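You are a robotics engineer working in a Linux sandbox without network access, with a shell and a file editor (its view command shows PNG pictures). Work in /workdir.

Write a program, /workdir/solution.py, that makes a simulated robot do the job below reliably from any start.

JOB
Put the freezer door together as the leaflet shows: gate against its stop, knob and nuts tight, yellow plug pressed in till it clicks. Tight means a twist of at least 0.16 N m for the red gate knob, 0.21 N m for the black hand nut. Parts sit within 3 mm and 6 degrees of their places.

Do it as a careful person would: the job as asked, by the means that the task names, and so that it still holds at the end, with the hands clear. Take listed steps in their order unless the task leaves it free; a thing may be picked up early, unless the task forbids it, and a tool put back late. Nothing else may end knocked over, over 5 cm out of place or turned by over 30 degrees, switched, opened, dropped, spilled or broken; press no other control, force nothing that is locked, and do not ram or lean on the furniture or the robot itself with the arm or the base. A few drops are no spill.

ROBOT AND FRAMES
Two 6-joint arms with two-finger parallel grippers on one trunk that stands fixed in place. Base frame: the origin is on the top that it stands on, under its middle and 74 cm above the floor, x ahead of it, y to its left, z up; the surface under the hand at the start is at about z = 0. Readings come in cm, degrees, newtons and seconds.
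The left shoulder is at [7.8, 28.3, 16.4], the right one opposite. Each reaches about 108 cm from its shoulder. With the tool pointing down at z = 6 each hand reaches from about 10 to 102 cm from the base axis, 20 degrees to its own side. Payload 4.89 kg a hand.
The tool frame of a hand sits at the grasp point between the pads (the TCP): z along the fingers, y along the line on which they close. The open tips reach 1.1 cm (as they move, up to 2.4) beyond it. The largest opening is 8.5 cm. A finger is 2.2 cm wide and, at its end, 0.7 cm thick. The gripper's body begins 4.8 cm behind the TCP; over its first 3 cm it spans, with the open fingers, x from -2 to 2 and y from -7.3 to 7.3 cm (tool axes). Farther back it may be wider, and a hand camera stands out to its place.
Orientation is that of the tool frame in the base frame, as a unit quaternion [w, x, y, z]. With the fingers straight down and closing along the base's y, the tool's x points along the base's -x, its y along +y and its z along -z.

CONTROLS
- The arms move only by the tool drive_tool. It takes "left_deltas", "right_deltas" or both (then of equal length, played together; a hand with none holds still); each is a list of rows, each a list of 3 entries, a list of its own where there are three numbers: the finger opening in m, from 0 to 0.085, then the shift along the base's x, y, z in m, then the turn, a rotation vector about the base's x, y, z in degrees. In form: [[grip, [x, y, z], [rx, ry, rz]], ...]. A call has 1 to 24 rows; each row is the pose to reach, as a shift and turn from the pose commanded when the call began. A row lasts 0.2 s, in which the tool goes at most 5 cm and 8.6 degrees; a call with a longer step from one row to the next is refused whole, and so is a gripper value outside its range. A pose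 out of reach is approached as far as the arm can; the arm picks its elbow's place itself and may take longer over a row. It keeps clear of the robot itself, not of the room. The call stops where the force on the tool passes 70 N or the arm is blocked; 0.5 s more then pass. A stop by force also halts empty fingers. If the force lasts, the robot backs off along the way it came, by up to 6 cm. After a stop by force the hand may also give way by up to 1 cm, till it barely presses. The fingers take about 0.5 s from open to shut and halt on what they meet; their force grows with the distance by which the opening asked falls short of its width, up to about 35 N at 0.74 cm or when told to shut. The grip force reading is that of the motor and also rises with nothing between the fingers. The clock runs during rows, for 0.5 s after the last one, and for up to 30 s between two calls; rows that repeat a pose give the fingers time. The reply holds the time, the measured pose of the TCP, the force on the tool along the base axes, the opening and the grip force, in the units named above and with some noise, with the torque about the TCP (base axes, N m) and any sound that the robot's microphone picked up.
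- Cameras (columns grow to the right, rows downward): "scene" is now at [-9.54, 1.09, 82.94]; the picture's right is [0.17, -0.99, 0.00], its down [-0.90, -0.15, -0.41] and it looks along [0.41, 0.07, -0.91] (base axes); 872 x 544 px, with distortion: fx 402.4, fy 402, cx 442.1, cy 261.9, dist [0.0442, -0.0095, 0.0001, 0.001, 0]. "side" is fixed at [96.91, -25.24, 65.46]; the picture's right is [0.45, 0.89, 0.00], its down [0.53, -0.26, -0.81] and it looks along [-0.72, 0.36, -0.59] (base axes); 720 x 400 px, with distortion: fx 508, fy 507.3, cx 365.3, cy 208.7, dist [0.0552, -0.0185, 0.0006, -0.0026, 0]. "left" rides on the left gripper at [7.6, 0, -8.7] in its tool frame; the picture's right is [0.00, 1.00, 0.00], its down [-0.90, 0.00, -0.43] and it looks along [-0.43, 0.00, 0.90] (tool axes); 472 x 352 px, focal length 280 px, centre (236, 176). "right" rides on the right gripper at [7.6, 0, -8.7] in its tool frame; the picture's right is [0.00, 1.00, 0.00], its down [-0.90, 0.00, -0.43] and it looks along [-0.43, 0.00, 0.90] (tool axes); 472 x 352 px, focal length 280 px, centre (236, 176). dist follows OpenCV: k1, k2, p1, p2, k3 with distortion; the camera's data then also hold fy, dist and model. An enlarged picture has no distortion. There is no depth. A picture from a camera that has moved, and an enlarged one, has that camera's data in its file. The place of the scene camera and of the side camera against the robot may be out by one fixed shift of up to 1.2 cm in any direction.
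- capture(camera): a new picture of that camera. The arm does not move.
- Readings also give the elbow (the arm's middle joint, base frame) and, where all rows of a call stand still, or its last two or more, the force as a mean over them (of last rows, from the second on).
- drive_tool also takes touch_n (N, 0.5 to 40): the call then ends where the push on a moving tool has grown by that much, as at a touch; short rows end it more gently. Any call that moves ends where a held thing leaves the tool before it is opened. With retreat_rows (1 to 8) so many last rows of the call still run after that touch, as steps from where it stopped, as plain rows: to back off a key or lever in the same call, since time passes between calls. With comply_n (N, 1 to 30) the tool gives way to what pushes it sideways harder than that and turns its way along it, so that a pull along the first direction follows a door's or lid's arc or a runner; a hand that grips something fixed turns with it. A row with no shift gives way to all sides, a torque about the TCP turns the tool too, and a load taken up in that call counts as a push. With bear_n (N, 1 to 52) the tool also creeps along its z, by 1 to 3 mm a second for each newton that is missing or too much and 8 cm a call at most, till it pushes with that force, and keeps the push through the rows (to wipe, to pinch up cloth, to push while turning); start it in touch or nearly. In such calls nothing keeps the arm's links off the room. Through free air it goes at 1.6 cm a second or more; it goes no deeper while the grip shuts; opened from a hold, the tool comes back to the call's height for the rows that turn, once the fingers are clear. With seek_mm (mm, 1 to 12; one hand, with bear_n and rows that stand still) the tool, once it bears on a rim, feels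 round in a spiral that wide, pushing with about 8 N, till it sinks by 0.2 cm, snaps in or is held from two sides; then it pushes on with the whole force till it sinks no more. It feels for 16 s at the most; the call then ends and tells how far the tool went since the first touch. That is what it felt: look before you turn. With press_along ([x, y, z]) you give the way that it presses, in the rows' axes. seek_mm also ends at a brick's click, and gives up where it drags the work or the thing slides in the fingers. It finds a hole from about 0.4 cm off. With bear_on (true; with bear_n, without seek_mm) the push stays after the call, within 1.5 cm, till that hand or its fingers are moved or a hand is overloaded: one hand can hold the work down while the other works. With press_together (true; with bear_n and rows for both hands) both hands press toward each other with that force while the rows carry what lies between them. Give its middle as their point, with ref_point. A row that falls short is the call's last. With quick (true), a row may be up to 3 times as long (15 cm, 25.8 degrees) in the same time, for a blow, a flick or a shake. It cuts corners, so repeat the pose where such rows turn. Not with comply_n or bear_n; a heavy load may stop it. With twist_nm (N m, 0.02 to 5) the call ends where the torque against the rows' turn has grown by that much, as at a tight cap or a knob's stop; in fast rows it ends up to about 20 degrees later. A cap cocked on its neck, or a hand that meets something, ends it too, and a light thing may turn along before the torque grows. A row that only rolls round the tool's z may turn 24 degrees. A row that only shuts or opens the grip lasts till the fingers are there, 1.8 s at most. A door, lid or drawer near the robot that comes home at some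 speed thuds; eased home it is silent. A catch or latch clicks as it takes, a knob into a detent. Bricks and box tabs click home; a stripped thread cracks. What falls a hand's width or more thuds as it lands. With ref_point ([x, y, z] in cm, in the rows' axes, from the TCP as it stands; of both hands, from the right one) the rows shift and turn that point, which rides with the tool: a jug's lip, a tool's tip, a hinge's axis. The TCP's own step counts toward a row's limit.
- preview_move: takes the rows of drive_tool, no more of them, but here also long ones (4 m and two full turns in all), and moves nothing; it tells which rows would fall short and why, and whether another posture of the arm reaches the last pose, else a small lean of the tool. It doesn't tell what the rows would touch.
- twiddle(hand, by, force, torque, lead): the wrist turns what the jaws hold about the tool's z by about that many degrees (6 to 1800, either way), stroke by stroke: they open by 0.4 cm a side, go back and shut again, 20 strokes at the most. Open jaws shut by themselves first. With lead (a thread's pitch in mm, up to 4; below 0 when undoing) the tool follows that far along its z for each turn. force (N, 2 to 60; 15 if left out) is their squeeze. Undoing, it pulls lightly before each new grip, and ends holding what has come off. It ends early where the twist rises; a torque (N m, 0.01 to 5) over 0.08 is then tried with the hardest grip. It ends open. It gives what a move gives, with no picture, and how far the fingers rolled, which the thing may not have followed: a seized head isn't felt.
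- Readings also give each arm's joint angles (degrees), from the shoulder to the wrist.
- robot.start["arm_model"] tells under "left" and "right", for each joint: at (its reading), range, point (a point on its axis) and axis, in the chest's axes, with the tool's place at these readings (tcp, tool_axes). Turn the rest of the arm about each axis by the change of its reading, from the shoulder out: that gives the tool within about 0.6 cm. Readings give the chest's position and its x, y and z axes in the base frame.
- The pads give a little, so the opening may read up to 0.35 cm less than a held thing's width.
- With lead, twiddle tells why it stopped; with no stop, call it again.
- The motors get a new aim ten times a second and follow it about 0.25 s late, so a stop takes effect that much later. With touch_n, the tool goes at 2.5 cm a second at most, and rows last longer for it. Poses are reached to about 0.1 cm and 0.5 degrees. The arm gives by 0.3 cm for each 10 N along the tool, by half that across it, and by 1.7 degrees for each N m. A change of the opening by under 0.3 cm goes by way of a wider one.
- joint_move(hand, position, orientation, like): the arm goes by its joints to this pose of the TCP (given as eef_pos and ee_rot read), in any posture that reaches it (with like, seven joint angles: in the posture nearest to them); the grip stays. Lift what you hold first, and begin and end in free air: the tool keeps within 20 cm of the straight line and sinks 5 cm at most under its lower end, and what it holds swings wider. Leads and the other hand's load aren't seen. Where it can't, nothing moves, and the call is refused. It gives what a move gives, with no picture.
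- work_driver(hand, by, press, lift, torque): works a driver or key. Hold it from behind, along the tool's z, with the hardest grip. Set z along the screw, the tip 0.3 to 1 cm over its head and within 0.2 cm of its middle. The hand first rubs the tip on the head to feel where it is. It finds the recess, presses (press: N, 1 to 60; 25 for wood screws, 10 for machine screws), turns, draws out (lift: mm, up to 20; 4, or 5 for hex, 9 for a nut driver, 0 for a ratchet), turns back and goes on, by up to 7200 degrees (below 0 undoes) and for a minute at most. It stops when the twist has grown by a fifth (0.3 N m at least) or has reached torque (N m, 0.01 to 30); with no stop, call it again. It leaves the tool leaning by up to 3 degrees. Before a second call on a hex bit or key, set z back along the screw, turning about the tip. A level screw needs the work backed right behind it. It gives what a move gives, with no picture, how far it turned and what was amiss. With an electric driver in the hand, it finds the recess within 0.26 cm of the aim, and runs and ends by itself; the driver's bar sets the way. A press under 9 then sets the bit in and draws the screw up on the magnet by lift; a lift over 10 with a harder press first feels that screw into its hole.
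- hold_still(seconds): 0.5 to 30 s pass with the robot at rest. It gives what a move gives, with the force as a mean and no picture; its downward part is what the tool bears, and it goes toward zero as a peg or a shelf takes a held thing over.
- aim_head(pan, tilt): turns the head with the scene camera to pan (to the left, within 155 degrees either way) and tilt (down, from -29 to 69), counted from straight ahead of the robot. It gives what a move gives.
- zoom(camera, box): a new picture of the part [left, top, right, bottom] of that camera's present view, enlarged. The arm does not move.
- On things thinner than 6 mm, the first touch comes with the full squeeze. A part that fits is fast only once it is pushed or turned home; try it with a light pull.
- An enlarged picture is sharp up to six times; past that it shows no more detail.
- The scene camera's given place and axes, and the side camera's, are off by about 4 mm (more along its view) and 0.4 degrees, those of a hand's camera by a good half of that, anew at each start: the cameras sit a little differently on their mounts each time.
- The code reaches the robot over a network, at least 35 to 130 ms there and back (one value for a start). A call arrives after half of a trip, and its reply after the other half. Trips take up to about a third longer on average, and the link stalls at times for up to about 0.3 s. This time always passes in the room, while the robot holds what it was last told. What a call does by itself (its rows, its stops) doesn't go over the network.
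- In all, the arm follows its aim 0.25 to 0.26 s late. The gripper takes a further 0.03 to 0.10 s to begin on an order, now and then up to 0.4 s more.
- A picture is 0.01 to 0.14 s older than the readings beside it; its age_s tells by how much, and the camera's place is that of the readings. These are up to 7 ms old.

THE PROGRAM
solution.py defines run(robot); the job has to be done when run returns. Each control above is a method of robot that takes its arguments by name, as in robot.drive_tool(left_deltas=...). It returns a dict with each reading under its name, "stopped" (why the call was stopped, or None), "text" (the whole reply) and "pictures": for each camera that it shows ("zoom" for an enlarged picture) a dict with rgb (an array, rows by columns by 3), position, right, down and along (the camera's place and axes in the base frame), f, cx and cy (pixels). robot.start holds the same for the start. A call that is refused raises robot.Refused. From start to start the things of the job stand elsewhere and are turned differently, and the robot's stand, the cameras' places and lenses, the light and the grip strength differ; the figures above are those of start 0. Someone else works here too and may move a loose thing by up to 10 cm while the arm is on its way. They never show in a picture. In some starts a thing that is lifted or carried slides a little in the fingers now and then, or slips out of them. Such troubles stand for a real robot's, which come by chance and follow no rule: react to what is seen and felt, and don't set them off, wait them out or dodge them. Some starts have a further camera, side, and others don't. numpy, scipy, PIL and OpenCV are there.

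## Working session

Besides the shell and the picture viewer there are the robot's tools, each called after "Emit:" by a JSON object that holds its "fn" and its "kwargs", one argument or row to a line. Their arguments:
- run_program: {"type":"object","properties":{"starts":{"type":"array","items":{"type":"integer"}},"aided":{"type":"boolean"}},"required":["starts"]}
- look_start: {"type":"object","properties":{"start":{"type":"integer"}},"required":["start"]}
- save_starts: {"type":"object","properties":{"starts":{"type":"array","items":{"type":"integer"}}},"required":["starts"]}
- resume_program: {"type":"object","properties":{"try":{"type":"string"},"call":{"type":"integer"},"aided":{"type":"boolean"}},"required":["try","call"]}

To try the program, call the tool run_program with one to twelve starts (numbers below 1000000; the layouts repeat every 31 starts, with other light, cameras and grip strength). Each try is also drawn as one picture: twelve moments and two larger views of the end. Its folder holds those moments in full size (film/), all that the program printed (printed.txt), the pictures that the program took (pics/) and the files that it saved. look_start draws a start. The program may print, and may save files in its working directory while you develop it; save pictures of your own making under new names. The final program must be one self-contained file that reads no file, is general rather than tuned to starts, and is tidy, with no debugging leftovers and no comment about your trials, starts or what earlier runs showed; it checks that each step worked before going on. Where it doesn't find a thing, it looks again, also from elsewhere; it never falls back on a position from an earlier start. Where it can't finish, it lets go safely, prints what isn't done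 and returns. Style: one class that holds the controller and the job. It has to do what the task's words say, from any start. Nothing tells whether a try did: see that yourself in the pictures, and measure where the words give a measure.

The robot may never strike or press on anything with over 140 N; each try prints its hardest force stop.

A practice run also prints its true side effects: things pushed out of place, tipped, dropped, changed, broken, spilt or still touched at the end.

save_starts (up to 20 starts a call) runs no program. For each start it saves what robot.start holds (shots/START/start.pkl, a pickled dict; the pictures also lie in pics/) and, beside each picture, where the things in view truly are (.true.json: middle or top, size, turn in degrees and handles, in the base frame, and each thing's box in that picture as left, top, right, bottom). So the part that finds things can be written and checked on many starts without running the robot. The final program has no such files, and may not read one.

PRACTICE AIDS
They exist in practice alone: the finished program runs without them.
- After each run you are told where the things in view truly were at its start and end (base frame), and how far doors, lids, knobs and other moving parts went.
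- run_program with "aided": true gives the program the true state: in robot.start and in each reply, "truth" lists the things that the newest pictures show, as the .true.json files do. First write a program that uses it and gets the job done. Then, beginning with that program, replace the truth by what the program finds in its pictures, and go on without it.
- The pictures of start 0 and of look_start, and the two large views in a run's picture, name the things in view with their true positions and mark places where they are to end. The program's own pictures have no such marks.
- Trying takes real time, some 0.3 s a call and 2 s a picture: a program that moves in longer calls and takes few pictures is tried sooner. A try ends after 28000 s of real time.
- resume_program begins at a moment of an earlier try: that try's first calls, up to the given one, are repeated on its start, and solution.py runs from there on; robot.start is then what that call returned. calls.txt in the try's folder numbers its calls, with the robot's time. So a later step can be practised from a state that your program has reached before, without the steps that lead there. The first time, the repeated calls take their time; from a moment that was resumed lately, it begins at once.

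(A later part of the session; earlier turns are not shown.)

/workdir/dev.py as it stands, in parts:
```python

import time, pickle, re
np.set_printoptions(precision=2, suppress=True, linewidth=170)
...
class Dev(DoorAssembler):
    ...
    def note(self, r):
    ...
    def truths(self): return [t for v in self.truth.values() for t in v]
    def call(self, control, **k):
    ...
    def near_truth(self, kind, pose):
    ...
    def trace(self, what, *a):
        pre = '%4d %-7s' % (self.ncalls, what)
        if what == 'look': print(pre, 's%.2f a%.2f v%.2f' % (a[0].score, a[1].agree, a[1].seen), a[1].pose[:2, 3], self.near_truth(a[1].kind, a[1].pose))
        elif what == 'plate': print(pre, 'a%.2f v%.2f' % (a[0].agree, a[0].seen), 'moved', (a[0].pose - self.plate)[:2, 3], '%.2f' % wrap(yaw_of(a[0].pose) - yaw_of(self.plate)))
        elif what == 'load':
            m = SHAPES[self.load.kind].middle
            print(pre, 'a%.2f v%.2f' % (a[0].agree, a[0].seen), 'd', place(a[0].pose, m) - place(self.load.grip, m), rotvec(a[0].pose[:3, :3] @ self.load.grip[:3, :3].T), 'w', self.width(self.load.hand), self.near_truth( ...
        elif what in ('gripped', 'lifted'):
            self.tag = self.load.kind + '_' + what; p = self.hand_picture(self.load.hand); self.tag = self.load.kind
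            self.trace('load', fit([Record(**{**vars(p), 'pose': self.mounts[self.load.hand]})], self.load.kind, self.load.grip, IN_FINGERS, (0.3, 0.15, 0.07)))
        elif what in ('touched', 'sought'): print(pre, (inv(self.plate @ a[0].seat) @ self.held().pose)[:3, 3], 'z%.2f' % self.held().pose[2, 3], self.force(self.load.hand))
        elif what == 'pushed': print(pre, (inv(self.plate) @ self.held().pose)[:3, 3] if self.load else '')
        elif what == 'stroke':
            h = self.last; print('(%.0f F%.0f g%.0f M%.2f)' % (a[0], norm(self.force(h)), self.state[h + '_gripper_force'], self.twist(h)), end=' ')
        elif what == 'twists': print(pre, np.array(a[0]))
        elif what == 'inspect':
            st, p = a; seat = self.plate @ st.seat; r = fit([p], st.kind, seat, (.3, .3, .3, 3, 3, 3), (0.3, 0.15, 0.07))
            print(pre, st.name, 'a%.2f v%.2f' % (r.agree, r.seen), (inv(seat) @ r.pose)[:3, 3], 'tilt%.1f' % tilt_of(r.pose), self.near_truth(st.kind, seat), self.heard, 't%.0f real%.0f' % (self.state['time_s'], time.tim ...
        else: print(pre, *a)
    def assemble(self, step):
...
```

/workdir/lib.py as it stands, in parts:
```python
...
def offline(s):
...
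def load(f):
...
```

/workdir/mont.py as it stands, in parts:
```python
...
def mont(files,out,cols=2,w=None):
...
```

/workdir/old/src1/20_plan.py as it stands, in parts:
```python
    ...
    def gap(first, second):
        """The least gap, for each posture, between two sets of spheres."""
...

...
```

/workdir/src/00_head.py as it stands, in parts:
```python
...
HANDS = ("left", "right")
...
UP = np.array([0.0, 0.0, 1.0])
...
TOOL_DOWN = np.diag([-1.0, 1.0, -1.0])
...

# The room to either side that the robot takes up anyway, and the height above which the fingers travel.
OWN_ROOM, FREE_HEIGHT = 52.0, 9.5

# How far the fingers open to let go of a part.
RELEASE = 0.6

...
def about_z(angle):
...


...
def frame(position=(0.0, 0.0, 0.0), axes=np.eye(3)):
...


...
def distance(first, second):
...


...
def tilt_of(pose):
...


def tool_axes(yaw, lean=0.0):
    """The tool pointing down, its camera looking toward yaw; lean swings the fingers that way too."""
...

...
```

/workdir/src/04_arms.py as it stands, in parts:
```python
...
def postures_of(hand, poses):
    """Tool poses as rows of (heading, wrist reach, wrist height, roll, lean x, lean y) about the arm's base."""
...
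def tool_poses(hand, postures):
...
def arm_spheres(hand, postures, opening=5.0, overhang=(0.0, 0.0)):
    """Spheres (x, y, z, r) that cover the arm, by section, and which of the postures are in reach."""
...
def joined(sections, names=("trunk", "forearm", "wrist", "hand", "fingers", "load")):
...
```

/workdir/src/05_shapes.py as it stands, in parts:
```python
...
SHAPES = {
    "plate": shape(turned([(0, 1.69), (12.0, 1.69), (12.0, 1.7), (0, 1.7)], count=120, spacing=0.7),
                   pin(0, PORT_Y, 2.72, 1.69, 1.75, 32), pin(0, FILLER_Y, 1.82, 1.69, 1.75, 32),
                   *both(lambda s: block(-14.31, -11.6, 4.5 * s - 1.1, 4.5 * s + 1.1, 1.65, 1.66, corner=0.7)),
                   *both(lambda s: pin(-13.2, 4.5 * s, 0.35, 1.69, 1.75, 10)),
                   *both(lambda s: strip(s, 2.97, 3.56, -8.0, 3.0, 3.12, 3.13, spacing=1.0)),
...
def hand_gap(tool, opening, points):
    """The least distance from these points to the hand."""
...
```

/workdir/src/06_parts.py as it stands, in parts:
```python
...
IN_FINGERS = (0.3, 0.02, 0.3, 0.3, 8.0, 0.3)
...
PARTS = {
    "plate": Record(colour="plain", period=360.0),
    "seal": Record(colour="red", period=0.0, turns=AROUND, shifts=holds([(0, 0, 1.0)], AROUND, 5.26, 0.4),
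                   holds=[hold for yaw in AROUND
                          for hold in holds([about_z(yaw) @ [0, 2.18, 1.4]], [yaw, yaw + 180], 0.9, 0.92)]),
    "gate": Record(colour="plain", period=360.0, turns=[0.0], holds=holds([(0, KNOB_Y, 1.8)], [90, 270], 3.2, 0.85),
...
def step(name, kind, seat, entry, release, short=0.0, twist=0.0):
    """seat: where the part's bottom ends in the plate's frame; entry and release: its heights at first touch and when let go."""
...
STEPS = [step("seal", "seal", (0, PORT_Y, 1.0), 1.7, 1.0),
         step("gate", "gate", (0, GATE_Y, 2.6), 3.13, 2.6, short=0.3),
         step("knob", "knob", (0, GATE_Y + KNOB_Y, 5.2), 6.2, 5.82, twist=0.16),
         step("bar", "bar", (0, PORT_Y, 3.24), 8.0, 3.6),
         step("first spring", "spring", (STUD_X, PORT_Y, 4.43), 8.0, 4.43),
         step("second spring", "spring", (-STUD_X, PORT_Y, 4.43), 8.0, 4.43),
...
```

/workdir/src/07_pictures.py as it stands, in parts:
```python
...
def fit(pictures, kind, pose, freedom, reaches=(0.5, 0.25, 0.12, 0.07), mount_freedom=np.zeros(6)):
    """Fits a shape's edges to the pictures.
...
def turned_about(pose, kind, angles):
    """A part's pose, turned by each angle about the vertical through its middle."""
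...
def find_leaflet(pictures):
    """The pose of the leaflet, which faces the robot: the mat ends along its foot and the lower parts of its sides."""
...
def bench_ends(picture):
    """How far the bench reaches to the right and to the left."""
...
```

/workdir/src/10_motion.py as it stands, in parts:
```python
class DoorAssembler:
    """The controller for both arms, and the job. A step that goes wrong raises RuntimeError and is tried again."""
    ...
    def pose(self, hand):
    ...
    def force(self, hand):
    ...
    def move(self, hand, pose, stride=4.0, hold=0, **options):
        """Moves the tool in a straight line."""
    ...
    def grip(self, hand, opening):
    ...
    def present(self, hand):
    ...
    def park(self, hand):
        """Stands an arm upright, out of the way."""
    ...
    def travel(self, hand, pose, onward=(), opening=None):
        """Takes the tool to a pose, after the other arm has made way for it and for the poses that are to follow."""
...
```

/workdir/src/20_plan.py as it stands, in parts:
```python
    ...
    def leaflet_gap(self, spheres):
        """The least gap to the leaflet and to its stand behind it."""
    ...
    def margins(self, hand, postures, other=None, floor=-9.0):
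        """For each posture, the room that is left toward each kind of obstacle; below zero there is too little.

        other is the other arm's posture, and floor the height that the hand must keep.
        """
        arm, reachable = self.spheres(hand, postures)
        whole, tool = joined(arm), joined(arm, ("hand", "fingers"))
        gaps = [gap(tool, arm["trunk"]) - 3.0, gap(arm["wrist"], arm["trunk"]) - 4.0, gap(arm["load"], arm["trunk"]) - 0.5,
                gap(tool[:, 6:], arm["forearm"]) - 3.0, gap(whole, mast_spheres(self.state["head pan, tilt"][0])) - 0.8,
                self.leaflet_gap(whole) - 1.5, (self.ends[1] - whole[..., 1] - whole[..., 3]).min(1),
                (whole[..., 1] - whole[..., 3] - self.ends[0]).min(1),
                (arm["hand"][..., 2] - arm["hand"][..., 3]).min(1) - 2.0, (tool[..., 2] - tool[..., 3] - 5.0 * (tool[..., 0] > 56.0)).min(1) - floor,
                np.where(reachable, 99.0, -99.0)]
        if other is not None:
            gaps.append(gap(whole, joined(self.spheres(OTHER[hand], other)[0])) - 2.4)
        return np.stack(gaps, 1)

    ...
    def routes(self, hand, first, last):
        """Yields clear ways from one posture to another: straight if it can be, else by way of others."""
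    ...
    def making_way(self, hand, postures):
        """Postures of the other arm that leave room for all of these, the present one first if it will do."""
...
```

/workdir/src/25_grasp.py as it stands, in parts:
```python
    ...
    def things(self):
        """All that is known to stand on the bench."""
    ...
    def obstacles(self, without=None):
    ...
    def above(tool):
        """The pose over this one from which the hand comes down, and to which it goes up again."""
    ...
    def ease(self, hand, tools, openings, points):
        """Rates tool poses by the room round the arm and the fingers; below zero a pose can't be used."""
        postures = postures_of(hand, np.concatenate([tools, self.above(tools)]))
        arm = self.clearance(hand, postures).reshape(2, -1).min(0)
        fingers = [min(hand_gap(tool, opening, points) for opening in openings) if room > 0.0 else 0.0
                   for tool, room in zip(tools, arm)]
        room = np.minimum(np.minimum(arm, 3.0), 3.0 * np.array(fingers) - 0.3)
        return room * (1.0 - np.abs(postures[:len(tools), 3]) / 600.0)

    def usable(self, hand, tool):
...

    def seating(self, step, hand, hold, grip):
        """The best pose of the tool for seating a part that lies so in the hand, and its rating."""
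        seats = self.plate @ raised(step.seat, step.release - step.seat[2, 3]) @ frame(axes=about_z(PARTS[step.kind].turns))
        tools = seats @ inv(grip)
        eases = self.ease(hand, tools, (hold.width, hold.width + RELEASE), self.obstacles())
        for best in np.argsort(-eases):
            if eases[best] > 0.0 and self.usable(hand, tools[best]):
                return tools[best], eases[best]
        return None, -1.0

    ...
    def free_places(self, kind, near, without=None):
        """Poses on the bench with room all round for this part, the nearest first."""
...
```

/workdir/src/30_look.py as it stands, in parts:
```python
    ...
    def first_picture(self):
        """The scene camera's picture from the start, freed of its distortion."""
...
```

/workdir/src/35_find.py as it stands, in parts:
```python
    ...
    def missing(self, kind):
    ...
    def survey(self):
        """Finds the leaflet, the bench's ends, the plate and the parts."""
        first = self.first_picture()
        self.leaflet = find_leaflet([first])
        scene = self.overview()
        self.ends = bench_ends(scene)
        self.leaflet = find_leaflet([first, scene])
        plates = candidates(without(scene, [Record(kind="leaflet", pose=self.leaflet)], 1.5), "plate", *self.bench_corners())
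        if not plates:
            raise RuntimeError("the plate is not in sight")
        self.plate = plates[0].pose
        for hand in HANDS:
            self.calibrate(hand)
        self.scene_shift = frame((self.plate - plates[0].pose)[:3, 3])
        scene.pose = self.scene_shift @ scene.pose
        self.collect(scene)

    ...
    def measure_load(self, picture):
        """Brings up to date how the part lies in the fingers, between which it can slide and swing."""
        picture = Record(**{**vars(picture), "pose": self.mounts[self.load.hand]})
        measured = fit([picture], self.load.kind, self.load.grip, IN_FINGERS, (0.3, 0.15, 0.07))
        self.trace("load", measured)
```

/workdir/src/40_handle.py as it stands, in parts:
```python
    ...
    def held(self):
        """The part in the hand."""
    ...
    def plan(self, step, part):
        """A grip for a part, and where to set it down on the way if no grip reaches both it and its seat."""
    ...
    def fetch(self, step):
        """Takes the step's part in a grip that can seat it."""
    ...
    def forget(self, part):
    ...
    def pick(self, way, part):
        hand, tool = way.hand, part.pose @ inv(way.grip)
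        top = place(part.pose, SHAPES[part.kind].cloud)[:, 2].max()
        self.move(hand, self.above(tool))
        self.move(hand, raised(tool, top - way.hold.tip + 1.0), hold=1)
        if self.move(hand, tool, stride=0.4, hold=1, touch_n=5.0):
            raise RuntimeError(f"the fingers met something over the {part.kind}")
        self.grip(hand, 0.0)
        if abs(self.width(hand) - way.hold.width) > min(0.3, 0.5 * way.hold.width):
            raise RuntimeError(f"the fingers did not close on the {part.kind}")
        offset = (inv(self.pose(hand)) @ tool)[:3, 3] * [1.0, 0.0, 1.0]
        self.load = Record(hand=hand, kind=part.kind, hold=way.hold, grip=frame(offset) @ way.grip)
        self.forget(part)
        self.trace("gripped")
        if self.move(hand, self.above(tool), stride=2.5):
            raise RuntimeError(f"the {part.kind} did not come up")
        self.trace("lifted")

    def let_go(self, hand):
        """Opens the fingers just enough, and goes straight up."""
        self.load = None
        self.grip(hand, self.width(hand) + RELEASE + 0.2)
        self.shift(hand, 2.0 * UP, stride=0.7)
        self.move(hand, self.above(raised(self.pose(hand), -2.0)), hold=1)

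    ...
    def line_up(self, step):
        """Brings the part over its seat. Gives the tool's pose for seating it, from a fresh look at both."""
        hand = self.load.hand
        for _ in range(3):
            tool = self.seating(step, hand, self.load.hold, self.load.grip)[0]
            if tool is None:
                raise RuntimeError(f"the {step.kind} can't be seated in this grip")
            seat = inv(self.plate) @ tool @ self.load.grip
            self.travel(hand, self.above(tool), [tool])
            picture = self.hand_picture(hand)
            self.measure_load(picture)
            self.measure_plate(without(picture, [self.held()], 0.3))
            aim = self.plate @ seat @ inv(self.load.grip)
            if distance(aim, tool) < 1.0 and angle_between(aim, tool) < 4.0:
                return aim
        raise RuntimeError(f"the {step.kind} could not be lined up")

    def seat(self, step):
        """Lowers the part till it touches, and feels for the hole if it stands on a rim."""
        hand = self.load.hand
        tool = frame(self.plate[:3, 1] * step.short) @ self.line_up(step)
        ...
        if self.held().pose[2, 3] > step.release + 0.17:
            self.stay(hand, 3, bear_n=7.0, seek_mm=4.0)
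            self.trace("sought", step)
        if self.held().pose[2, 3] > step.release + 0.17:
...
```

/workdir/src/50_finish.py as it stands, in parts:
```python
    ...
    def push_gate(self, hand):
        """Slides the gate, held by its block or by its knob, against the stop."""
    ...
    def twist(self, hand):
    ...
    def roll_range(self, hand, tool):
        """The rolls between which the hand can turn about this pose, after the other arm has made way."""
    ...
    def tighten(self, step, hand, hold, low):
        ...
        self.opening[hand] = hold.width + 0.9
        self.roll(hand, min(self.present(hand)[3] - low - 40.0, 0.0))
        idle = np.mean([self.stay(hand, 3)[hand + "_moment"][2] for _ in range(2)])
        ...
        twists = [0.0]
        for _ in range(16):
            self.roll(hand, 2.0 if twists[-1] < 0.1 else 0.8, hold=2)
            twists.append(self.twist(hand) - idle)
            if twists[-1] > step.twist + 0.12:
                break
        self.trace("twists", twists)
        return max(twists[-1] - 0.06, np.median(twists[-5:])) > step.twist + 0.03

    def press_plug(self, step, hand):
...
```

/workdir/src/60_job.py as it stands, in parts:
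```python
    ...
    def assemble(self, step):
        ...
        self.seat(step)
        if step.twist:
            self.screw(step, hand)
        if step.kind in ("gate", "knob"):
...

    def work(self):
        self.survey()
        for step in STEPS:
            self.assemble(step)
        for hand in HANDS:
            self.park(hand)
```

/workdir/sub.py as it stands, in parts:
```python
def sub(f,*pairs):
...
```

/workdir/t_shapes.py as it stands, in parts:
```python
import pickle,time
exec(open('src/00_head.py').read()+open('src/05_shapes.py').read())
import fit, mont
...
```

```bash
cd /workdir && cat > /tmp/t.py <<'EOF'
from lib import *
p=load(sorted(glob.glob('runs/025_start3/p*_right_gate.pkl'))[-1])
j=offline(3); j.ends=np.array([-71.,61.]); j.plate=p.plate; j.fitted=[Record(kind=s.kind,pose=s.seat) for s in STEPS[:2]]
j.loose=[q for q in j.loose if q.kind not in('seal','gate')]
j.pose=lambda h:p.tools[h]
part=[q for q in j.loose if q.kind=='knob'][0]; w,_=j.plan(STEPS[2],part); t=part.pose@inv(w.grip); print(w.hand,j.present('left'))
q=postures_of(w.hand,np.array([j.above(t),t])); print(q, j.making_way(w.hand,q)[:1], j.present('right'))
r=next(j.routes('left',j.present('left'),q[0])); S,_=arm_spheres('left',r); W=joined(S)
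for i in range(len(r)): print(r[i,:4],tool_poses('left',r[i:i+1])[0,:3,3],(W[i,:,1]+W[i,:,3]).max().round(1), S['forearm'][i,3])
EOF
./py /tmp/t.py; grep -n "leant" -B1 runs/025_start3/printed.txt | cut -c1-300
```

```text
left [-69.84  28.02  92.07  -0.21  -0.16   0.03]
[[-19.42  31.76  39.2   28.42   0.    -0.  ]
 [-19.42  31.76  26.96  28.42   0.    -0.  ]] [[ 37.66  39.6   39.03 137.3    0.    -0.  ]] [ 37.66  39.6   39.03 137.3    0.    -0.  ]
[-66.48  28.27  88.55   1.7 ] [ 4.93 10.72 64.35] 52.7 [ 0.83 47.1  58.36  5.6 ]
[-63.12  28.52  85.02   3.61] [ 6.89 10.49 60.82] 55.0 [-0.78 49.41 57.78  5.6 ]
[-59.76  28.77  81.5    5.52] [ 8.86 10.38 57.3 ] 56.6 [-2.36 50.99 57.18  5.6 ]
[-56.39  29.02  77.97   7.42] [10.85 10.4  53.77] 57.6 [-3.91 52.03 56.59  5.6 ]
[-53.03  29.27  74.45   9.33] [12.85 10.54 50.25] 58.2 [-5.38 52.63 56.04  5.6 ]
[-49.67  29.52  70.92  11.24] [14.85 10.81 46.72] 58.5 [-6.76 52.86 55.55  5.6 ]
[-46.31  29.77  67.4   13.15] [16.84 11.2  43.2 ] 58.4 [-8.02 52.77 55.14  5.6 ]
[-42.95  30.01  63.87  15.06] [18.81 11.72 39.67] 58.0 [-9.11 52.38 54.84  5.6 ]
[-39.59  30.26  60.35  16.97] [20.76 12.37 36.15] 57.3 [-9.99 51.72 54.65  5.6 ]
[-36.23  30.51  56.82  18.88] [22.68 13.14 32.62] 56.4 [-10.62  50.83  54.6    5.6 ]
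[-32.87  30.76  53.3   20.79] [24.56 14.04 29.1 ] 55.4 [-10.93  49.72  54.71   5.6 ]
[-29.51  31.01  49.77  22.7 ] [26.38 15.05 25.57] 54.2 [-10.86  48.44  54.97   5.6 ]
[-26.14  31.26  46.25  24.6 ] [28.16 16.19 22.05] 52.8 [-10.31  47.    55.42   5.6 ]
[-22.78  31.51  42.72  26.51] [29.86 17.44 18.52] 51.3 [-9.21 45.46 56.03  5.6 ]
[-19.42  31.76  39.2   28.42] [31.5 18.8 15. ] 49.8 [-7.42 43.87 56.77  5.6 ]
19-  82 inspect gate a0.85 v1.00 [ 0.02  0.02 -0.11] tilt0.6 err[-0.11  0.05 -0.  ] yaw-0 tilt0  t109 real157
20:   84 drive l  t111 [13.63, 10.61, 49.04] yaw-45.0 F [-0.5, 0.8, -0.7] M [0.01, -0.01, 0.0] w 4.34 0.0 the left forearm leant on something, up to 27 N | stopped in row 7: the arm was blocked
```

View /tmp/m.png

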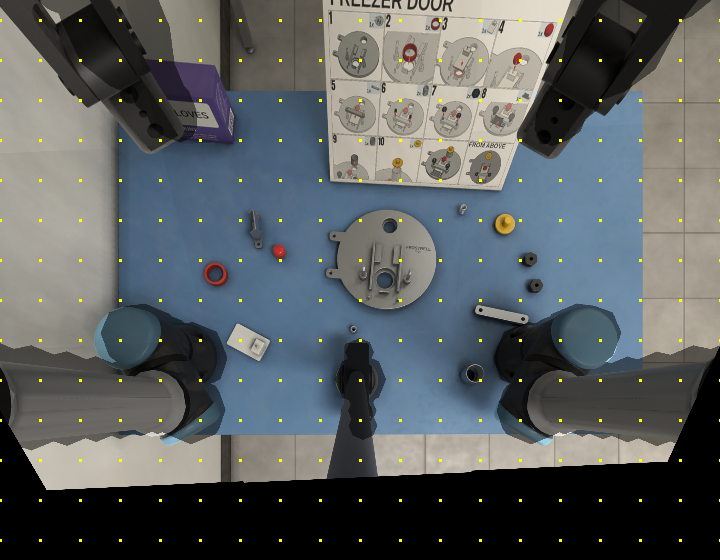

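```bash
cd /workdir && grep -h "leant" runs/022_start14/printed.txt | cut -c1-250; cat > /tmp/t.py <<'EOF'
from lib import *
import re
for l in open('runs/022_start14/printed.txt'):
    if 'leant' in l:
        pos=eval(re.search(r'\[.*?\]',l).group()); yaw=float(re.search(r'yaw(\S+)',l).group(1))
        q=postures_of('left',frame(pos,tool_axes(yaw))[None]); W=joined(arm_spheres('left',q)[0])[0]; i=(W[:,1]+W[:,3]).argmax(); print(q,W[i])
import mont
ims=[]
for s in (3,14,1,12):
    for c in ('side',):
        f=glob.glob(f'shots/{s}/pics/*{c}.png'); ims+=f
print(ims)
mont.mont(ims+['runs/025_start3/film/'+sorted(__import__('os').listdir('runs/025_start3/film'))[11]],'/tmp/m.png',2,640)
EOF
./py /tmp/t.py; ls runs/025_start3/film; ls shots/*/pics/*side.png | wc -l
```

```text
   46 drive l  t41 [21.89, 9.85, 14.81] yaw-37.8 F [-0.7, 0.1, -0.3] M [0.0, 0.02, -0.01] w 4.34 0.1 the left forearm leant on something, up to 44 N | hardest press of base, trunk or arm so far: 38 N | stops so far: 1 | stopped in row 6: the arm was 
[[-41.76  33.26  39.01   3.96   0.    -0.  ]] [-4.29 47.57 57.35  5.6 ]
['shots/3/pics/000_side.png', 'shots/14/pics/000_side.png', 'shots/1/pics/000_side.png', 'shots/12/pics/000_side.png']
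00_0s.png
01_14s.png
02_21s.png
03_36s.png
04_55s.png
05_60s.png
06_74s.png
07_80s.png
08_91s.png
09_103s.png
10_109s.png
11_111s.png
21
```

View /tmp/m.png

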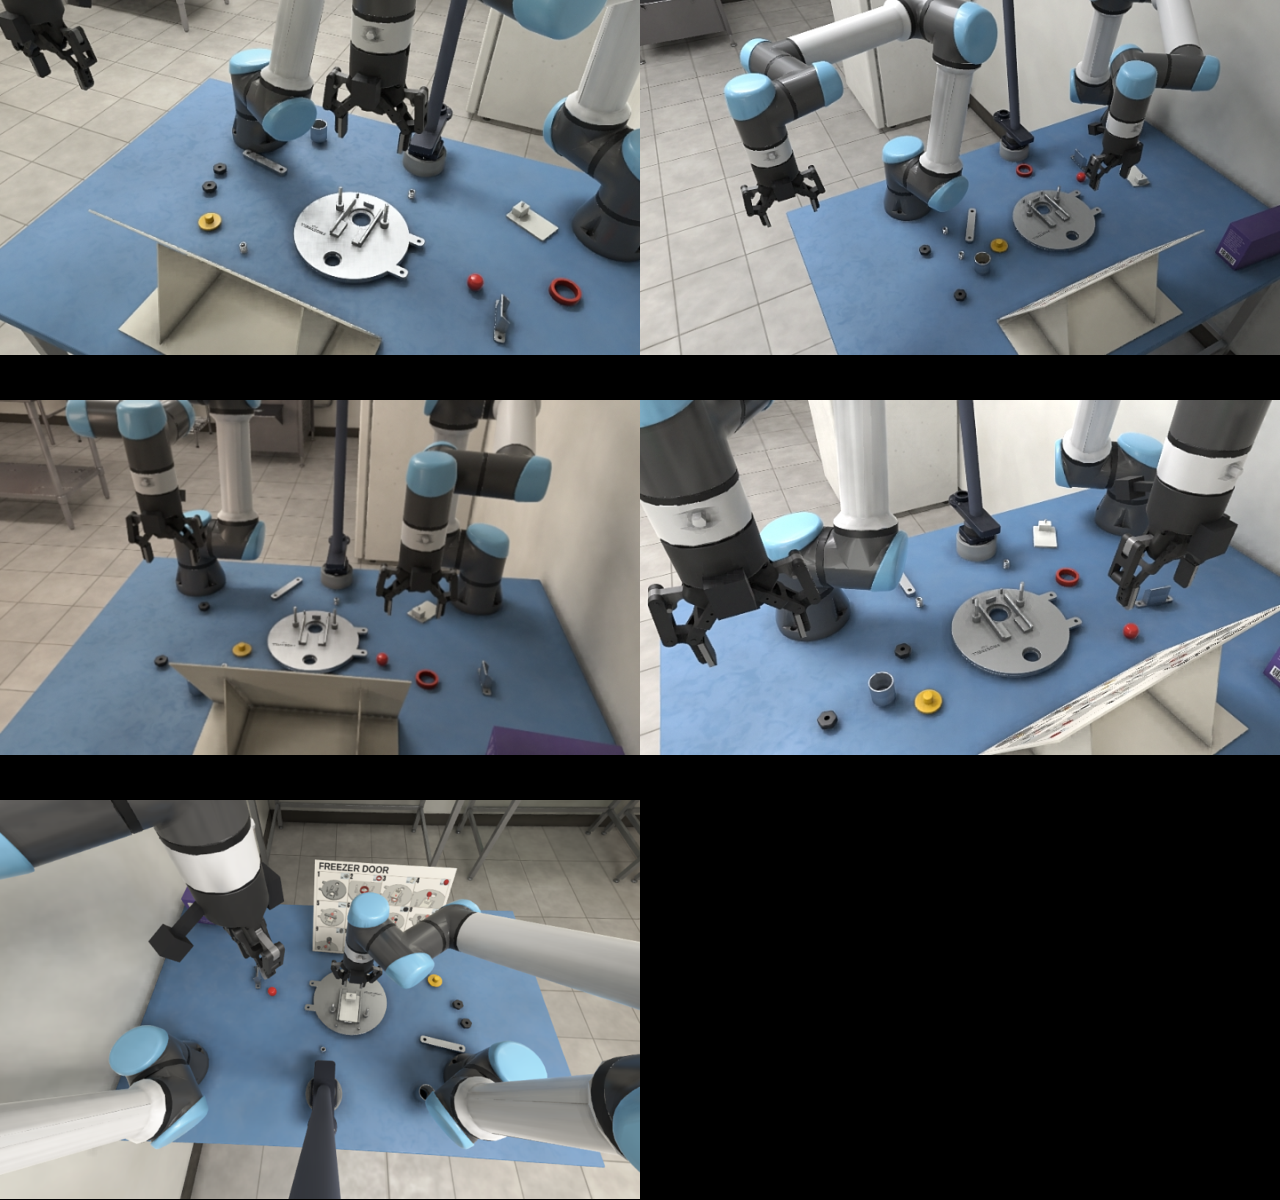

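```bash
cd /workdir && for s in 0 4 5; do echo "== $s"; grep -E "load|PICK" runs/025_start$s/printed.txt | awk '/PICK/{printf "\n%s %s:", $3,$4; next} {gsub(/ +/," "); sub(/.* d /,""); sub(/ w .*err/," e"); printf " | %s",$0}' | sed 's/\[ /[/g; s/ \]/]/g; s/tilt/t/g; s/yaw/y/g' | cut -c1-250; echo; done; cat > /tmp/t.py <<'EOF'
from lib import *
p=load(sorted(glob.glob('runs/025_start1/p*_lifted.pkl'))[-1])
j=offline(1); j.ends=np.array([-67.,63.]); j.plate=p.plate; j.pose=lambda h:p.tools[h]; j.load=p.load; st=STEPS[0]
seats=j.plate@st.seat@frame(axes=about_z(PARTS['seal'].turns)); tools=seats@inv(p.load.grip)
print(j.ease('left',tools,(.9,1.5),j.obstacles()))
print(np.array([hand_gap(t,1.5,j.obstacles()) for t in tools]))
print(j.margins('left',postures_of('left',tools))[[np.argmax([hand_gap(t,1.5,j.obstacles()) for t in tools])]])
EOF
./py /tmp/t.py
```

```text
== 0

seal right: | [-0.04 -0.01 0.01] [0.02 -1.96 -0.] e[0.01 -0.01 -0.02] y0 t0 | [-0.03 -0.01 -0.02] [0.01 -2.4 0.] e[0.01 -0.01 -0.] y0 t1 | [-0.05 -0. 0.01] [0.02 -3.12 0.] e[0.01 -0.02 -0.02] y0 t1
gate right: | [-0.01 0. -0.11] [-0.07 -2.35 0.11] e[0. -0. -0.] y1 t0 | [0.01 0. -0.17] [-0.09 -2.74 0.13] e[-0.08 -0. -0.] y1 t0 | [-0.05 0. -0.05] [-0.02 0.57 0.1] e[0.07 -0.03 0.03] y1 t0
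knob left: | [0.03 -0.01 0.03] [-0.01 -4.16 -0.] e[0.04 0.01 -0.05] y0 t0 | [-0.04 -0. 0.12] [-0. -2.73 0.] e[-0.01 0.03 0.02] y0 t0 | [-0.06 -0. 0.14] [-0.01 -3.79 0.] e[-0.03 -0.03 -0.05] y0 t0
bar left: | [-0.02 -0. 0.02] [-0.01 -0.02 -0.03] e[0. 0.01 0.] y0 t0 | [-0.06 0.01 0.08] [-0.01 -0.51 -0.05] e[0. 0.02 -0.07] y0 t1 | [-0.01 -0. -0.02] [-0.02 -0.18 -0.1] e[-0.06 0.05 -0.01] y-0 t0
spring left: | [-0.07 -0. 0.02] [0.01 -1.91 0.] e[0.03 0.08 -0.03] y0 t0 | [-0.1 0. 0.05] [0.01 -2.81 -0.] e[0.01 -0. -0.01] y0 t1 | [-0.08 -0. -0.01] [-0. -1.83 0.] e[-0.04 0.02 -0.07] y0 t0
spring left: | [-0.07 -0. 0.1] [-0. 1.03 0.] e[0.03 0.01 -0.03] y0 t0 | [-0.08 0. 0.08] [0. 0.43 -0.] e[0.03 0.03 0.06] y0 t0 | [-0.08 -0. 0.09] [-0.01 0.02 0.] e[-0.01 -0.01 -0.02] y0 t1
nut right: | [-0.15 0. 0.24] [-0.02 0.25 -0.01] e[0.02 0.01 -0.01] y1 t1 | [-0.17 0. 0.27] [-0.02 -0.16 -0.] e[-0.04 -0.03 0.03] y1 t0 | [-0.14 0.01 0.24] [-0.01 -0.02 -0.] e[0.02 0. 0.] y0 t0
nut left: | [-0.1 -0. 0.13] [0.01 0.76 0.] e[0.01 0.03 -0.01] y0 t1 | [-0.13 -0. 0.17] [0.01 0.34 -0.] e[0.05 -0.02 0.02] y0 t2 | [-0.13 -0. 0.17] [0. 0.18 -0.] e[-0. -0.02 -0.05] y-0 t2
chute left: | [0.03 -0.01 -0.03] [-0.05 -1.08 -0.11] e[0. 0.03 -0.04] y-0 t0 | [-0.03 -0.01 0.16] [0.03 -0.35 -0.07] e[0.04 -0.04 -0.02] y-0 t0 | [-0.03 -0.01 0.05] [0.03 -0.44 -0.03] e[0.04 0.01 -0.02] y-0 t0
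neck left: | [0.08 -0.02 -0.05] [-0.15 0.25 -0.01] e[0.02 -0.05 0.02] y0 t0 | [0.04 -0.02 -0.03] [-0.18 -0.12 -0.] e[0.09 -0.01 0.03] y0 t0 | [0.04 -0.01 -0.02] [-0.19 -0.01 -0.] e[0.07 -0.02 -0.] y0 t0
plug left: | [-0.01 -0. -0.06] [0.02 0.48 -0.] e[0.04 -0. -0.08] y0 t1 | [-0.02 -0.01 -0.08] [0.01 1.68 -0.] e[-0.08 -0.03 -0.11] y0 t1 | [-0.09 -0.01 0.12] [0.01 -0.81 0.] e[-0.05 0.01 -0.03] y0 t0

== 4

seal left: | [-0.03 -0. 0.01] [0. -1.81 -0.] e[0.06 -0.02 -0.] y0 t0 | [-0.04 -0. 0.02] [0.05 -2.69 0.] e[0.08 -0.02 -0.01] y0 t1 | [-0.06 -0.01 0.06] [0.01 -2.93 0.] e[-0.07 -0.05 0.01] y0 t1
gate right: | [-0.05 0.02 0.11] [-0.13 -1.07 0.17] e[0.07 -0.01 -0.01] y1 t0 | [-0.06 0.03 -0.11] [-0.08 0.38 0.19] e[0.07 -0.01 0.04] y1 t0 | [-0.04 0.02 0.09] [-0.25 -1.9 0.11] e[-0.02 -0.03 0.04] y-0 t1
gate right: | [0.03 0.03 0.05] [-0.3 -0.82 0.21] e[-0.04 -0.02 -0.] y-0 t0 | [0.04 0.03 0.05] [-0.29 -0.93 0.25] e[0.04 0. 0.02] y-0 t1 | [-0.04 0.03 0.1] [-0.14 -0.37 -0.06] e[0.03 0.04 0.02] y0 t0
knob right: | [-0.02 0.01 0.09] [-0. -3.08 -0.] e[0.06 0.06 -0.05] y0 t0 | [-0.05 0.01 0.12] [-0. -2.69 -0.] e[0.03 0.05 -0.04] y0 t1 | [0. 0.01 0.06] [0. -3.6 -0.] e[0.04 -0.01 0.02] y0 t1
bar left: | [-0.04 0.02 -0.08] [0.02 0.37 -0.05] e[-0.05 0.01 0.] y0 t0 | [-0.06 0.02 -0.02] [0.03 0.07 -0.06] e[-0.09 0.02 0.] y0 t1 | [-0.06 0.02 -0.04] [0.01 0.11 -0.02] e[-0.01 -0.03 -0.04] y0 t0
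spring left: | [-0.03 0. -0.03] [0.01 -1.7 -0.] e[-0.06 -0.08 -0.03] y0 t0 | [-0.11 0. 0.03] [-0. -3.67 -0.] e[0.02 0.01 -0.06] y0 t0 | [-0.11 0. 0.02] [-0.01 -3.18 -0.] e[0.02 -0. -0.12] y0 t0
spring left: | [-0.02 0.01 -0.04] [0.01 -2.56 -0.] e[0.04 -0.04 -0.02] y0 t0 | [-0.04 0. -0.02] [0.02 -2.31 0.] e[-0.01 0.04 -0.07] y0 t0 | [-0.05 0. -0.01] [0. -1.59 -0.] e[-0.03 -0.03 -0.01] y0 t1
nut left: | [-0.13 0.01 0.11] [0.03 1.43 0.] e[-0.02 0.03 -0.01] y-0 t1 | [-0.19 0.01 0.17] [0.02 0.59 -0.] e[-0.06 -0.03 0.02] y-0 t1 | [-0.2 0.01 0.18] [0.02 0.98 -0.01] e[-0.05 0.05 -0.03] y0 t1
nut left: | [-0.17 0.02 0.09] [0.07 2.22 -0.02] e[-0.03 -0.03 -0.01] y-0 t1 | [-0.05 0.01 0.56] [0.02 3.12 -0.01] e[0.01 0. 0.6] y-0 t1 | [0.17 0.01 0.32] [0.02 3.88 0.01] e[0.02 -0.03 0.56] y0 t1

== 5

seal right: | [0.28 0.01 -0.17] [-0.05 -2.92 0.01] e[0.13 0.19 -0.02] y0 t1 | [0.25 0.02 -0.16] [0.01 -3. 0.02] e[0.1 0.17 -0.02] y0 t1 | [0.28 0. -0.17] [-0.05 -3.69 -0.] e[-0.23 -0.05 0.02] y0 t2
gate right: | [0.05 0.01 0.05] [-0.06 -0.13 -0.01] e[0.02 0.06 -0.] y-1 t0 | [0.04 0.01 0.04] [-0.03 0.16 -0.02] e[0.05 -0.02 -0.09] y-1 t0 | [0.03 0.02 0.07] [-0.21 0.4 0.04] e[-0.05 0.04 -0.03] y-0 t0
knob left: | [-0. 0.01 0.05] [-0.01 -2.77 -0.] e[-0.01 -0.02 -0.05] y0 t0 | [-0.08 0. 0.1] [-0. -2.18 -0.] e[-0.01 -0.02 0.03] y0 t0 | [-0.07 0.01 0.11] [0. -2.25 -0.] e[-0.04 -0.07 0.02] y0 t0
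bar left: | [0.01 0.01 -0.04] [0.03 0.21 0.05] e[0.02 -0.03 0.] y-0 t0 | [-0.03 0.01 0.04] [0.02 -0.18 -0.02] e[0. -0.01 -0.01] y0 t0 | [-0.01 0.01 0.28] [0.01 -0.55 -0.03] e[0.02 0.04 0.16] y-0 t0
spring left: | [-0.13 -0. 0.14] [-0.01 2.94 0.01] e[0. -0.04 -0.02] y0 t0 | [-0.12 0. 0.14] [0.01 3.31 -0.01] e[0.01 -0.01 0.] y0 t0 | [-0.08 0. 0.05] [0. -4.68 -0.] e[-0.02 -0.04 0.04] y0 t1
spring left: | [0.03 0. -0.11] [0. -0.9 0.] e[-0.04 -0.02 -0.02] y0 t0 | [-0.03 0. -0.06] [-0. -2.58 -0.] e[0.02 -0.05 -0.09] y0 t0 | [-0.1 -0. -0.02] [-0.01 -4.5 -0.] e[0.09 -0.01 -0.28] y0 t1
spring left: | [-0. 0. -0.08] [0. -3.34 0.] e[-0.02 -0.04 -0.02] y0 t0 | [-0.02 -0. -0.07] [0. -3.63 0.] e[-0.02 0.02 -0.08] y0 t0 | [-0.08 -0. -0.01] [0. -2.57 0.] e[0.05 0.06 -0.01] y0 t0
nut right: | [-0.09 0.01 0.1] [0.02 -0.42 0.01] e[0.03 0.01 -0.01] y0 t1 | [-0.1 0.01 0.12] [0. -0.53 0.01] e[0.04 0.03 -0.05] y0 t1 | [-0.03 0.01 -0.08] [0.03 2.02 -0.] e[0.05 0.01 -0.25] y13 t1
nut left:

[ -0.13  -0.42  -2.05  -3.29  -1.85  -1.27  -1.58 -70.2  -73.32  -2.84  -1.77  -0.38]
[ 0.07 -0.04 -0.61 -1.1  -0.61 -0.42 -0.58 -0.41 -0.61 -1.1  -0.61 -0.04]
[[30.56 19.55 39.17  7.97 12.7  18.99 13.5  57.21  4.15 11.15 99.  ]]
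```

```bash
cd /workdir && cat > /tmp/e.py <<'EOF'
from sub import sub
sub('src/00_head.py','''# The room to either side that the robot takes up anyway, and the height above which the fingers travel.
OWN_ROOM, FREE_HEIGHT = 52.0, 9.5
''','''# How far to either side the robot's own stand reaches, the room to leave toward a wall at the bench's end, and the
# height above which the fingers travel.
OWN_ROOM, WALL_ROOM, FREE_HEIGHT = 52.0, 4.5, 9.5
''','RELEASE = 0.6','RELEASE = 0.8')
sub('src/20_plan.py','''        gaps = [gap(tool''','''        swinging = whole[:, 5:]
        gaps = [gap(tool''',
'''(self.ends[1] - whole[..., 1] - whole[..., 3]).min(1),
                (whole[..., 1] - whole[..., 3] - self.ends[0]).min(1),''',
'''(self.ends[1] - swinging[..., 1] - swinging[..., 3]).min(1) - WALL_ROOM,
                (swinging[..., 1] - swinging[..., 3] - self.ends[0]).min(1) - WALL_ROOM,''')
sub('src/25_grasp.py','def seating(self, step, hand, hold, grip):','def seating(self, step, hand, hold, grip, least=0.0):',
'if eases[best] > 0.0 and self.usable(hand, tools[best]):','if eases[best] > least and self.usable(hand, tools[best]):',
'''        fingers = [min(hand_gap(tool, opening, points) for opening in openings) if room > 0.0 else 0.0
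                   for tool, room in zip(tools, arm)]
        room = np.minimum(np.minimum(arm, 3.0), 3.0 * np.array(fingers) - 0.3)''',
'''        fingers = [min(hand_gap(tool, opening, points) for opening in openings) if room > 0.0 else 0.0
                   for tool, room in zip(tools, arm)]
        room = np.minimum(np.minimum(arm, 3.0) - 0.3, 3.0 * np.array(fingers) - 0.3)''')
sub('src/35_find.py','''        self.leaflet = find_leaflet([first])
''','''        self.leaflet, self.ends = find_leaflet([first]), bench_ends(first)
''','''        measured = fit([picture], self.load.kind, self.load.grip, IN_FINGERS, (0.3, 0.15, 0.07))
        self.trace("load", measured)
''','''        starts = frame(np.outer([0.0, 0.3, -0.3, 0.6, -0.6, 0.9], UP)) @ self.load.grip
        fits = [fit([picture], self.load.kind, start, (0.02, 0, 0.3, 0, 0, 0), (0.2, 0.1, 0.06)) for start in starts]
        slid = max(fits, key=lambda option: option.agree - 0.1 * distance(option.pose, self.load.grip))
        self.trace("load", fit([picture], self.load.kind, slid.pose, IN_FINGERS, (0.3, 0.15, 0.07)), slid)
        if distance(slid.pose, self.load.grip) > 0.15:
            self.load.grip = slid.pose
''')
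sub('src/40_handle.py','''self.load.hold, self.load.grip)[0]''','''self.load.hold, self.load.grip, -0.9)[0]''',
'''        self.load = Record(hand=hand, kind=part.kind, hold=way.hold, grip=frame(offset) @ way.grip)
''','''        self.load = Record(hand=hand, kind=part.kind, hold=way.hold, grip=frame(offset) @ way.grip)
        gripped = fit([self.hand_picture(hand)], part.kind, self.held().pose, (0.1, 0.1, 0, 0, 0, 0), (0.3, 0.15, 0.07))
        self.trace("gripped", gripped)
        self.load.grip = frame((inv(self.pose(hand)) @ gripped.pose - self.load.grip)[:3, 3] * [1.0, 0.0, 0.0]) @ self.load.grip
''','''        self.trace("gripped")
''','','self.width(hand) + RELEASE + 0.2','self.width(hand) + RELEASE',
'''            self.stay(hand, 3, bear_n=7.0, seek_mm=4.0)
            self.trace("sought", step)''','''            reply = self.stay(hand, 3, bear_n=7.0, seek_mm=4.0)
            self.trace("sought", step, reply)''')
sub('src/50_finish.py','''self.present(hand)[3] - low - 40.0''','''self.present(hand)[3] - low - 80.0''',
'''        for _ in range(16):
            self.roll(hand, 2.0 if twists[-1] < 0.1 else 0.8, hold=2)
            twists.append(self.twist(hand) - idle)
            if twists[-1] > step.twist + 0.12:
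                break
        self.trace("twists", twists)
        return max(twists[-1] - 0.06, np.median(twists[-5:])) > step.twist + 0.03
''','''        while len(twists) < 40 and min(twists[-2:]) < step.twist + 0.09:
            self.roll(hand, 2.0 if twists[-1] < step.twist + 0.09 else 0.5, hold=2)
            twists.append(self.twist(hand) - idle)
        self.trace("twists", twists)
        return np.minimum(twists[1:], twists[:-1]).max() > step.twist + 0.04
''')
sub('src/60_job.py','''        if step.twist:
''','''        if step.kind == "knob":
            self.push_gate(hand)
        if step.twist:
''','''            self.assemble(step)
''','''            for attempt in range(5):
                try:
                    self.assemble(step)
                    break
                except RuntimeError as trouble:
                    self.trace("TROUBLE", trouble)
                    if attempt == 4:
                        raise
                    self.recover()
''','''    def work(self):''','''    def recover(self):
        """Brings the hands up, and holds on only if the part is still between the fingers."""
        for hand in HANDS:
            self.stay(hand, 3)
            carrying = self.load is not None and self.load.hand == hand
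            if carrying and abs(self.width(hand) - self.load.hold.width) > min(0.3, 0.5 * self.load.hold.width):
                self.trace("dropped", hand)
                self.load, carrying = None, False
            if not carrying and self.opening[hand] < self.width(hand):
                self.grip(hand, self.width(hand) + RELEASE)
            if self.pose(hand)[2, 3] < FREE_HEIGHT + 5.0:
                self.move(hand, self.above(self.pose(hand)), stride=1.5)

    def work(self):''')
sub('dev.py','import time, pickle, re','''import time, pickle, re, builtins
LOG = open('log.txt', 'w')
def print(*a, **k): builtins.print(*a, **k, file=LOG, flush=True)''',
'''            print(pre, 'a%.2f v%.2f' % (a[0].agree, a[0].seen), 'd', place''','''            if len(a) > 1: pre += ' [z %.2f a%.2f]' % ((a[1].pose - self.load.grip)[2, 3], a[1].agree)
            print(pre, 'a%.2f v%.2f' % (a[0].agree, a[0].seen), 'd', place''',
'''elif what in ('gripped', 'lifted'):
''','''elif what == 'gripped': h = self.load.hand; print(pre, 'a%.2f' % a[0].agree, (inv(self.pose(h)) @ a[0].pose - self.load.grip)[:3, 3], 'g%.0f' % self.state[h + '_gripper_force'], self.near_truth(self.load.kind, self.held().pose))
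        elif what == 'dropped':
            self.tag = self.load.kind + '_dropped'; self.call('hold_still', seconds=2.0); self.hand_picture(a[0]); self.tag = self.load.kind; self.note(self.robot.capture(camera='scene'))
            print(pre, self.load.kind, 'at', self.held().pose[:3, 3], 'plate', self.plate[:2, 3], [(t['centre'], t['tilt'], t['size']) for t in self.truths() if t['name'].endswith(self.load.kind)])
        elif what == 'lifted':
''',
"self.force(self.load.hand))","self.force(self.load.hand), *[r['stopped'][:70] for r in a[1:]])")
EOF
./py /tmp/e.py
cat > exp.py <<'EOF'
def run(robot):
    d = Dev(robot)
    try: d.work(); builtins.print('done')
    except RuntimeError as e:
        builtins.print('FAILED', e, d.ncalls); d.tag = 'fail'
        for h in HANDS: d.hand_picture(h)
EOF
cat > ghost.py <<'EOF'
from lib import *
W=pickle.load(open('/workdir/walls.pkl','rb'))
class Ghost(DoorAssembler):
    """perfect motion, no physics: tests the planning"""
    def __init__(s,n,seed=None):
        o=offline(n); super().__init__(o.robot); s.leaflet,s.plate,s.loose=o.leaflet,o.plate,o.loose; s.n=n
        s.P={h:DoorAssembler.pose(s,h) for h in HANDS}; s.nrows=0; s.out=[]; s.wall=99
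        for k in dict.fromkeys(st.kind for st in STEPS):
            for _ in range(s.missing(k)): s.loose.append(Record(kind=k,pose=next(s.free_places(k,np.array([30,-30.,0])))[0]))
        if seed is not None:
            r=np.random.default_rng(seed)
            for p in s.loose:
                for _ in range(30):
                    q=frame([*r.uniform(-7,7,2),0])@turned_about(p.pose,p.kind,r.uniform(-180,180)); c=q[:2,3]; R=SHAPES[p.kind].radius
                    if all(norm(c-t.pose[:2,3])>R+SHAPES[t.kind].radius+1 for t in s.things() if t is not p) and min(norm(c-[6,42]),norm(c-[6,-42]))>10+R and norm(c)>8+R and c[0]>0 and s.leaflet_gap(np.array([[[*c,2,R]]]))[0]>3 and abs(c[1])<46: p.pose=q; break
    def pose(s,h): return s.P[h]
    def width(s,h): return s.opening[h]
    def in_reach(s,*a): return True
    def stay(s,*a,**k): pass
    def follow(s,h,poses,hold=0,**k):
        s.P[h]=poses[-1]; s.nrows+=len(poses); w=joined(arm_spheres(h,postures_of(h,poses))[0])[:,5:]
        s.wall=min(s.wall,(W[s.n][1]-w[...,1]-w[...,3]).min(),(w[...,1]-w[...,3]-W[s.n][0]).min())
    def look_at(s,h,p): return p.pose
    def hand_picture(s,*a): return None
    def measure_load(s,p): pass
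    def pick(s,way,part):
        s.P[way.hand]=s.above(part.pose@inv(way.grip)); s.load=Record(hand=way.hand,kind=part.kind,hold=way.hold,grip=way.grip); s.forget(part)
        l=tilt_of(part.pose@inv(way.grip)@frame(axes=TOOL_DOWN)); s.out.append(way.hand[0]+(f'{l:.0f}' if l>1 else ''))
    def go(s):
        s.ends=bench_ends(s.first_picture()); e0=s.ends
        for h in HANDS: s.park(h)
        s.ends=W[s.n].copy(); s.out.append(f'{e0}{s.ends}')
        for h in HANDS:
            over=postures_of(h,frame(s.plate[:3,3]+17*UP,tool_axes(0.))[None])[0]; n=0
            for roll,rise in ((-120.,0.),(-40.,8.),(40.,0.),(120.,8.)):
                q=over+[0,0,rise,roll-over[3],0,0]
                if len(s.making_way(h,q[None])): s.travel(h,tool_poses(h,q[None])[0]); n+=1
            if n<4: s.out.append(f'{h} views {n}')
        for st in STEPS:
            try:
                s.fetch(st); h=s.load.hand; t=s.seating(st,h,s.load.hold,s.load.grip,-.9)[0]; s.travel(h,s.above(t),[t])
                if st.twist:
                    s.P[h]=t; s.load=None; lo,hi=s.roll_range(h,t); s.P[h]=s.above(t)
                    if hi-lo<250: s.out.append(f'roll{hi-lo:.0f}')
            except RuntimeError as e:
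                P=[p for p in s.loose if p.kind==st.kind]; s.out.append(f'<{st.name} {P[0].pose[:2,3].round() if P else ""}: {e}>')
                if s.load is None and P: s.forget(P[0])
            s.load=None; s.fitted.append(Record(kind=st.kind,pose=st.seat))
        for h in HANDS: s.park(h)
if __name__=='__main__':
    seed=None if sys.argv[1]=='-' else int(sys.argv[1])
    for n in map(int,sys.argv[2:]):
        g=Ghost(n,None if seed is None else seed*100+n); t0=time.time()
        try: g.go()
        except RuntimeError as e: g.out.append(f'FAIL {e}')
        print(n,*g.out,'rows',g.nrows,'wall%.1f'%g.wall,'%.0fs'%(time.time()-t0),flush=True)
EOF
./mk.sh; (./py ghost.py - $(seq 0 10) > /tmp/g1 2>&1 & ./py ghost.py - $(seq 11 20) > /tmp/g2 2>&1; wait; cat /tmp/g1 /tmp/g2)
```

```text
0 [-52.  60.][-52.  80.] r r l l l l l l l l r l rows 481 wall4.8 5s
1 [-67.  74.][-67.  63.] l r l l r35 l r l r l r r rows 600 wall6.5 6s
2 [-65.  52.][-65.  66.] r35 r r r35 r r r35 r r r r r r r35 r rows 529 wall4.1 8s
3 [-54.  61.][-71.  61.] r r l l l r r35 r l l l l r rows 526 wall6.2 8s
4 [-55.  70.][-62.  70.] l r20 r r l l r l l l r r rows 557 wall6.1 7s
5 [-66.  60.][-66.  65.] r r l l l l20 l l r l r r rows 493 wall8.0 6s
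6 [-57.  67.][-66.  67.] l r l l20 l r r l r r r r rows 533 wall7.4 5s
7 [-61.  70.][-61.  69.] l l l r l l l r r r r r rows 539 wall5.4 5s
8 [-60.  67.][-68.  65.] l r l l r l r r l r r rows 541 wall7.4 6s
9 [-60.  52.][-72.  61.] l35 l r l l r l r l l r r rows 562 wall5.0 8s
10 [-62.  68.][-62.  70.] l l r l r r r r r l r rows 529 wall6.7 5s
11 [-72.  54.][-72.  59.] l r r l l l r r r r20 l r rows 560 wall4.8 6s
12 [-61.  52.][-71.  60.] r r l l l r35 r l r l r r rows 564 wall4.6 6s
13 [-64.  52.][-72.  59.] r r r l l l l l l l35 l r rows 455 wall5.6 7s
14 [-52.  56.][-78.  55.] l35 r l r l l l r20 l r r r r rows 582 wall-1.9 8s
15 [-62.  57.][-62.  70.] r l l r r35 r l l20 l l l l r rows 513 wall4.6 7s
16 [-53.  55.][-57.  74.] l r r r r r l r l l r rows 518 wall4.7 5s
17 [-59.  68.][-61.  70.] r l l l l r r l l r r rows 477 wall5.0 5s
18 [-60.  57.][-66.  64.] r r20 r l l l r r l l l l20 l r rows 592 wall5.5 7s
19 [-61.  69.][-61.  69.] r r r r l r r l20 l l20 l l l20 l r rows 568 wall5.7 8s
20 [-74.  60.][-67.  66.] l r r l r r r l r l l r rows 569 wall8.0 6s
```

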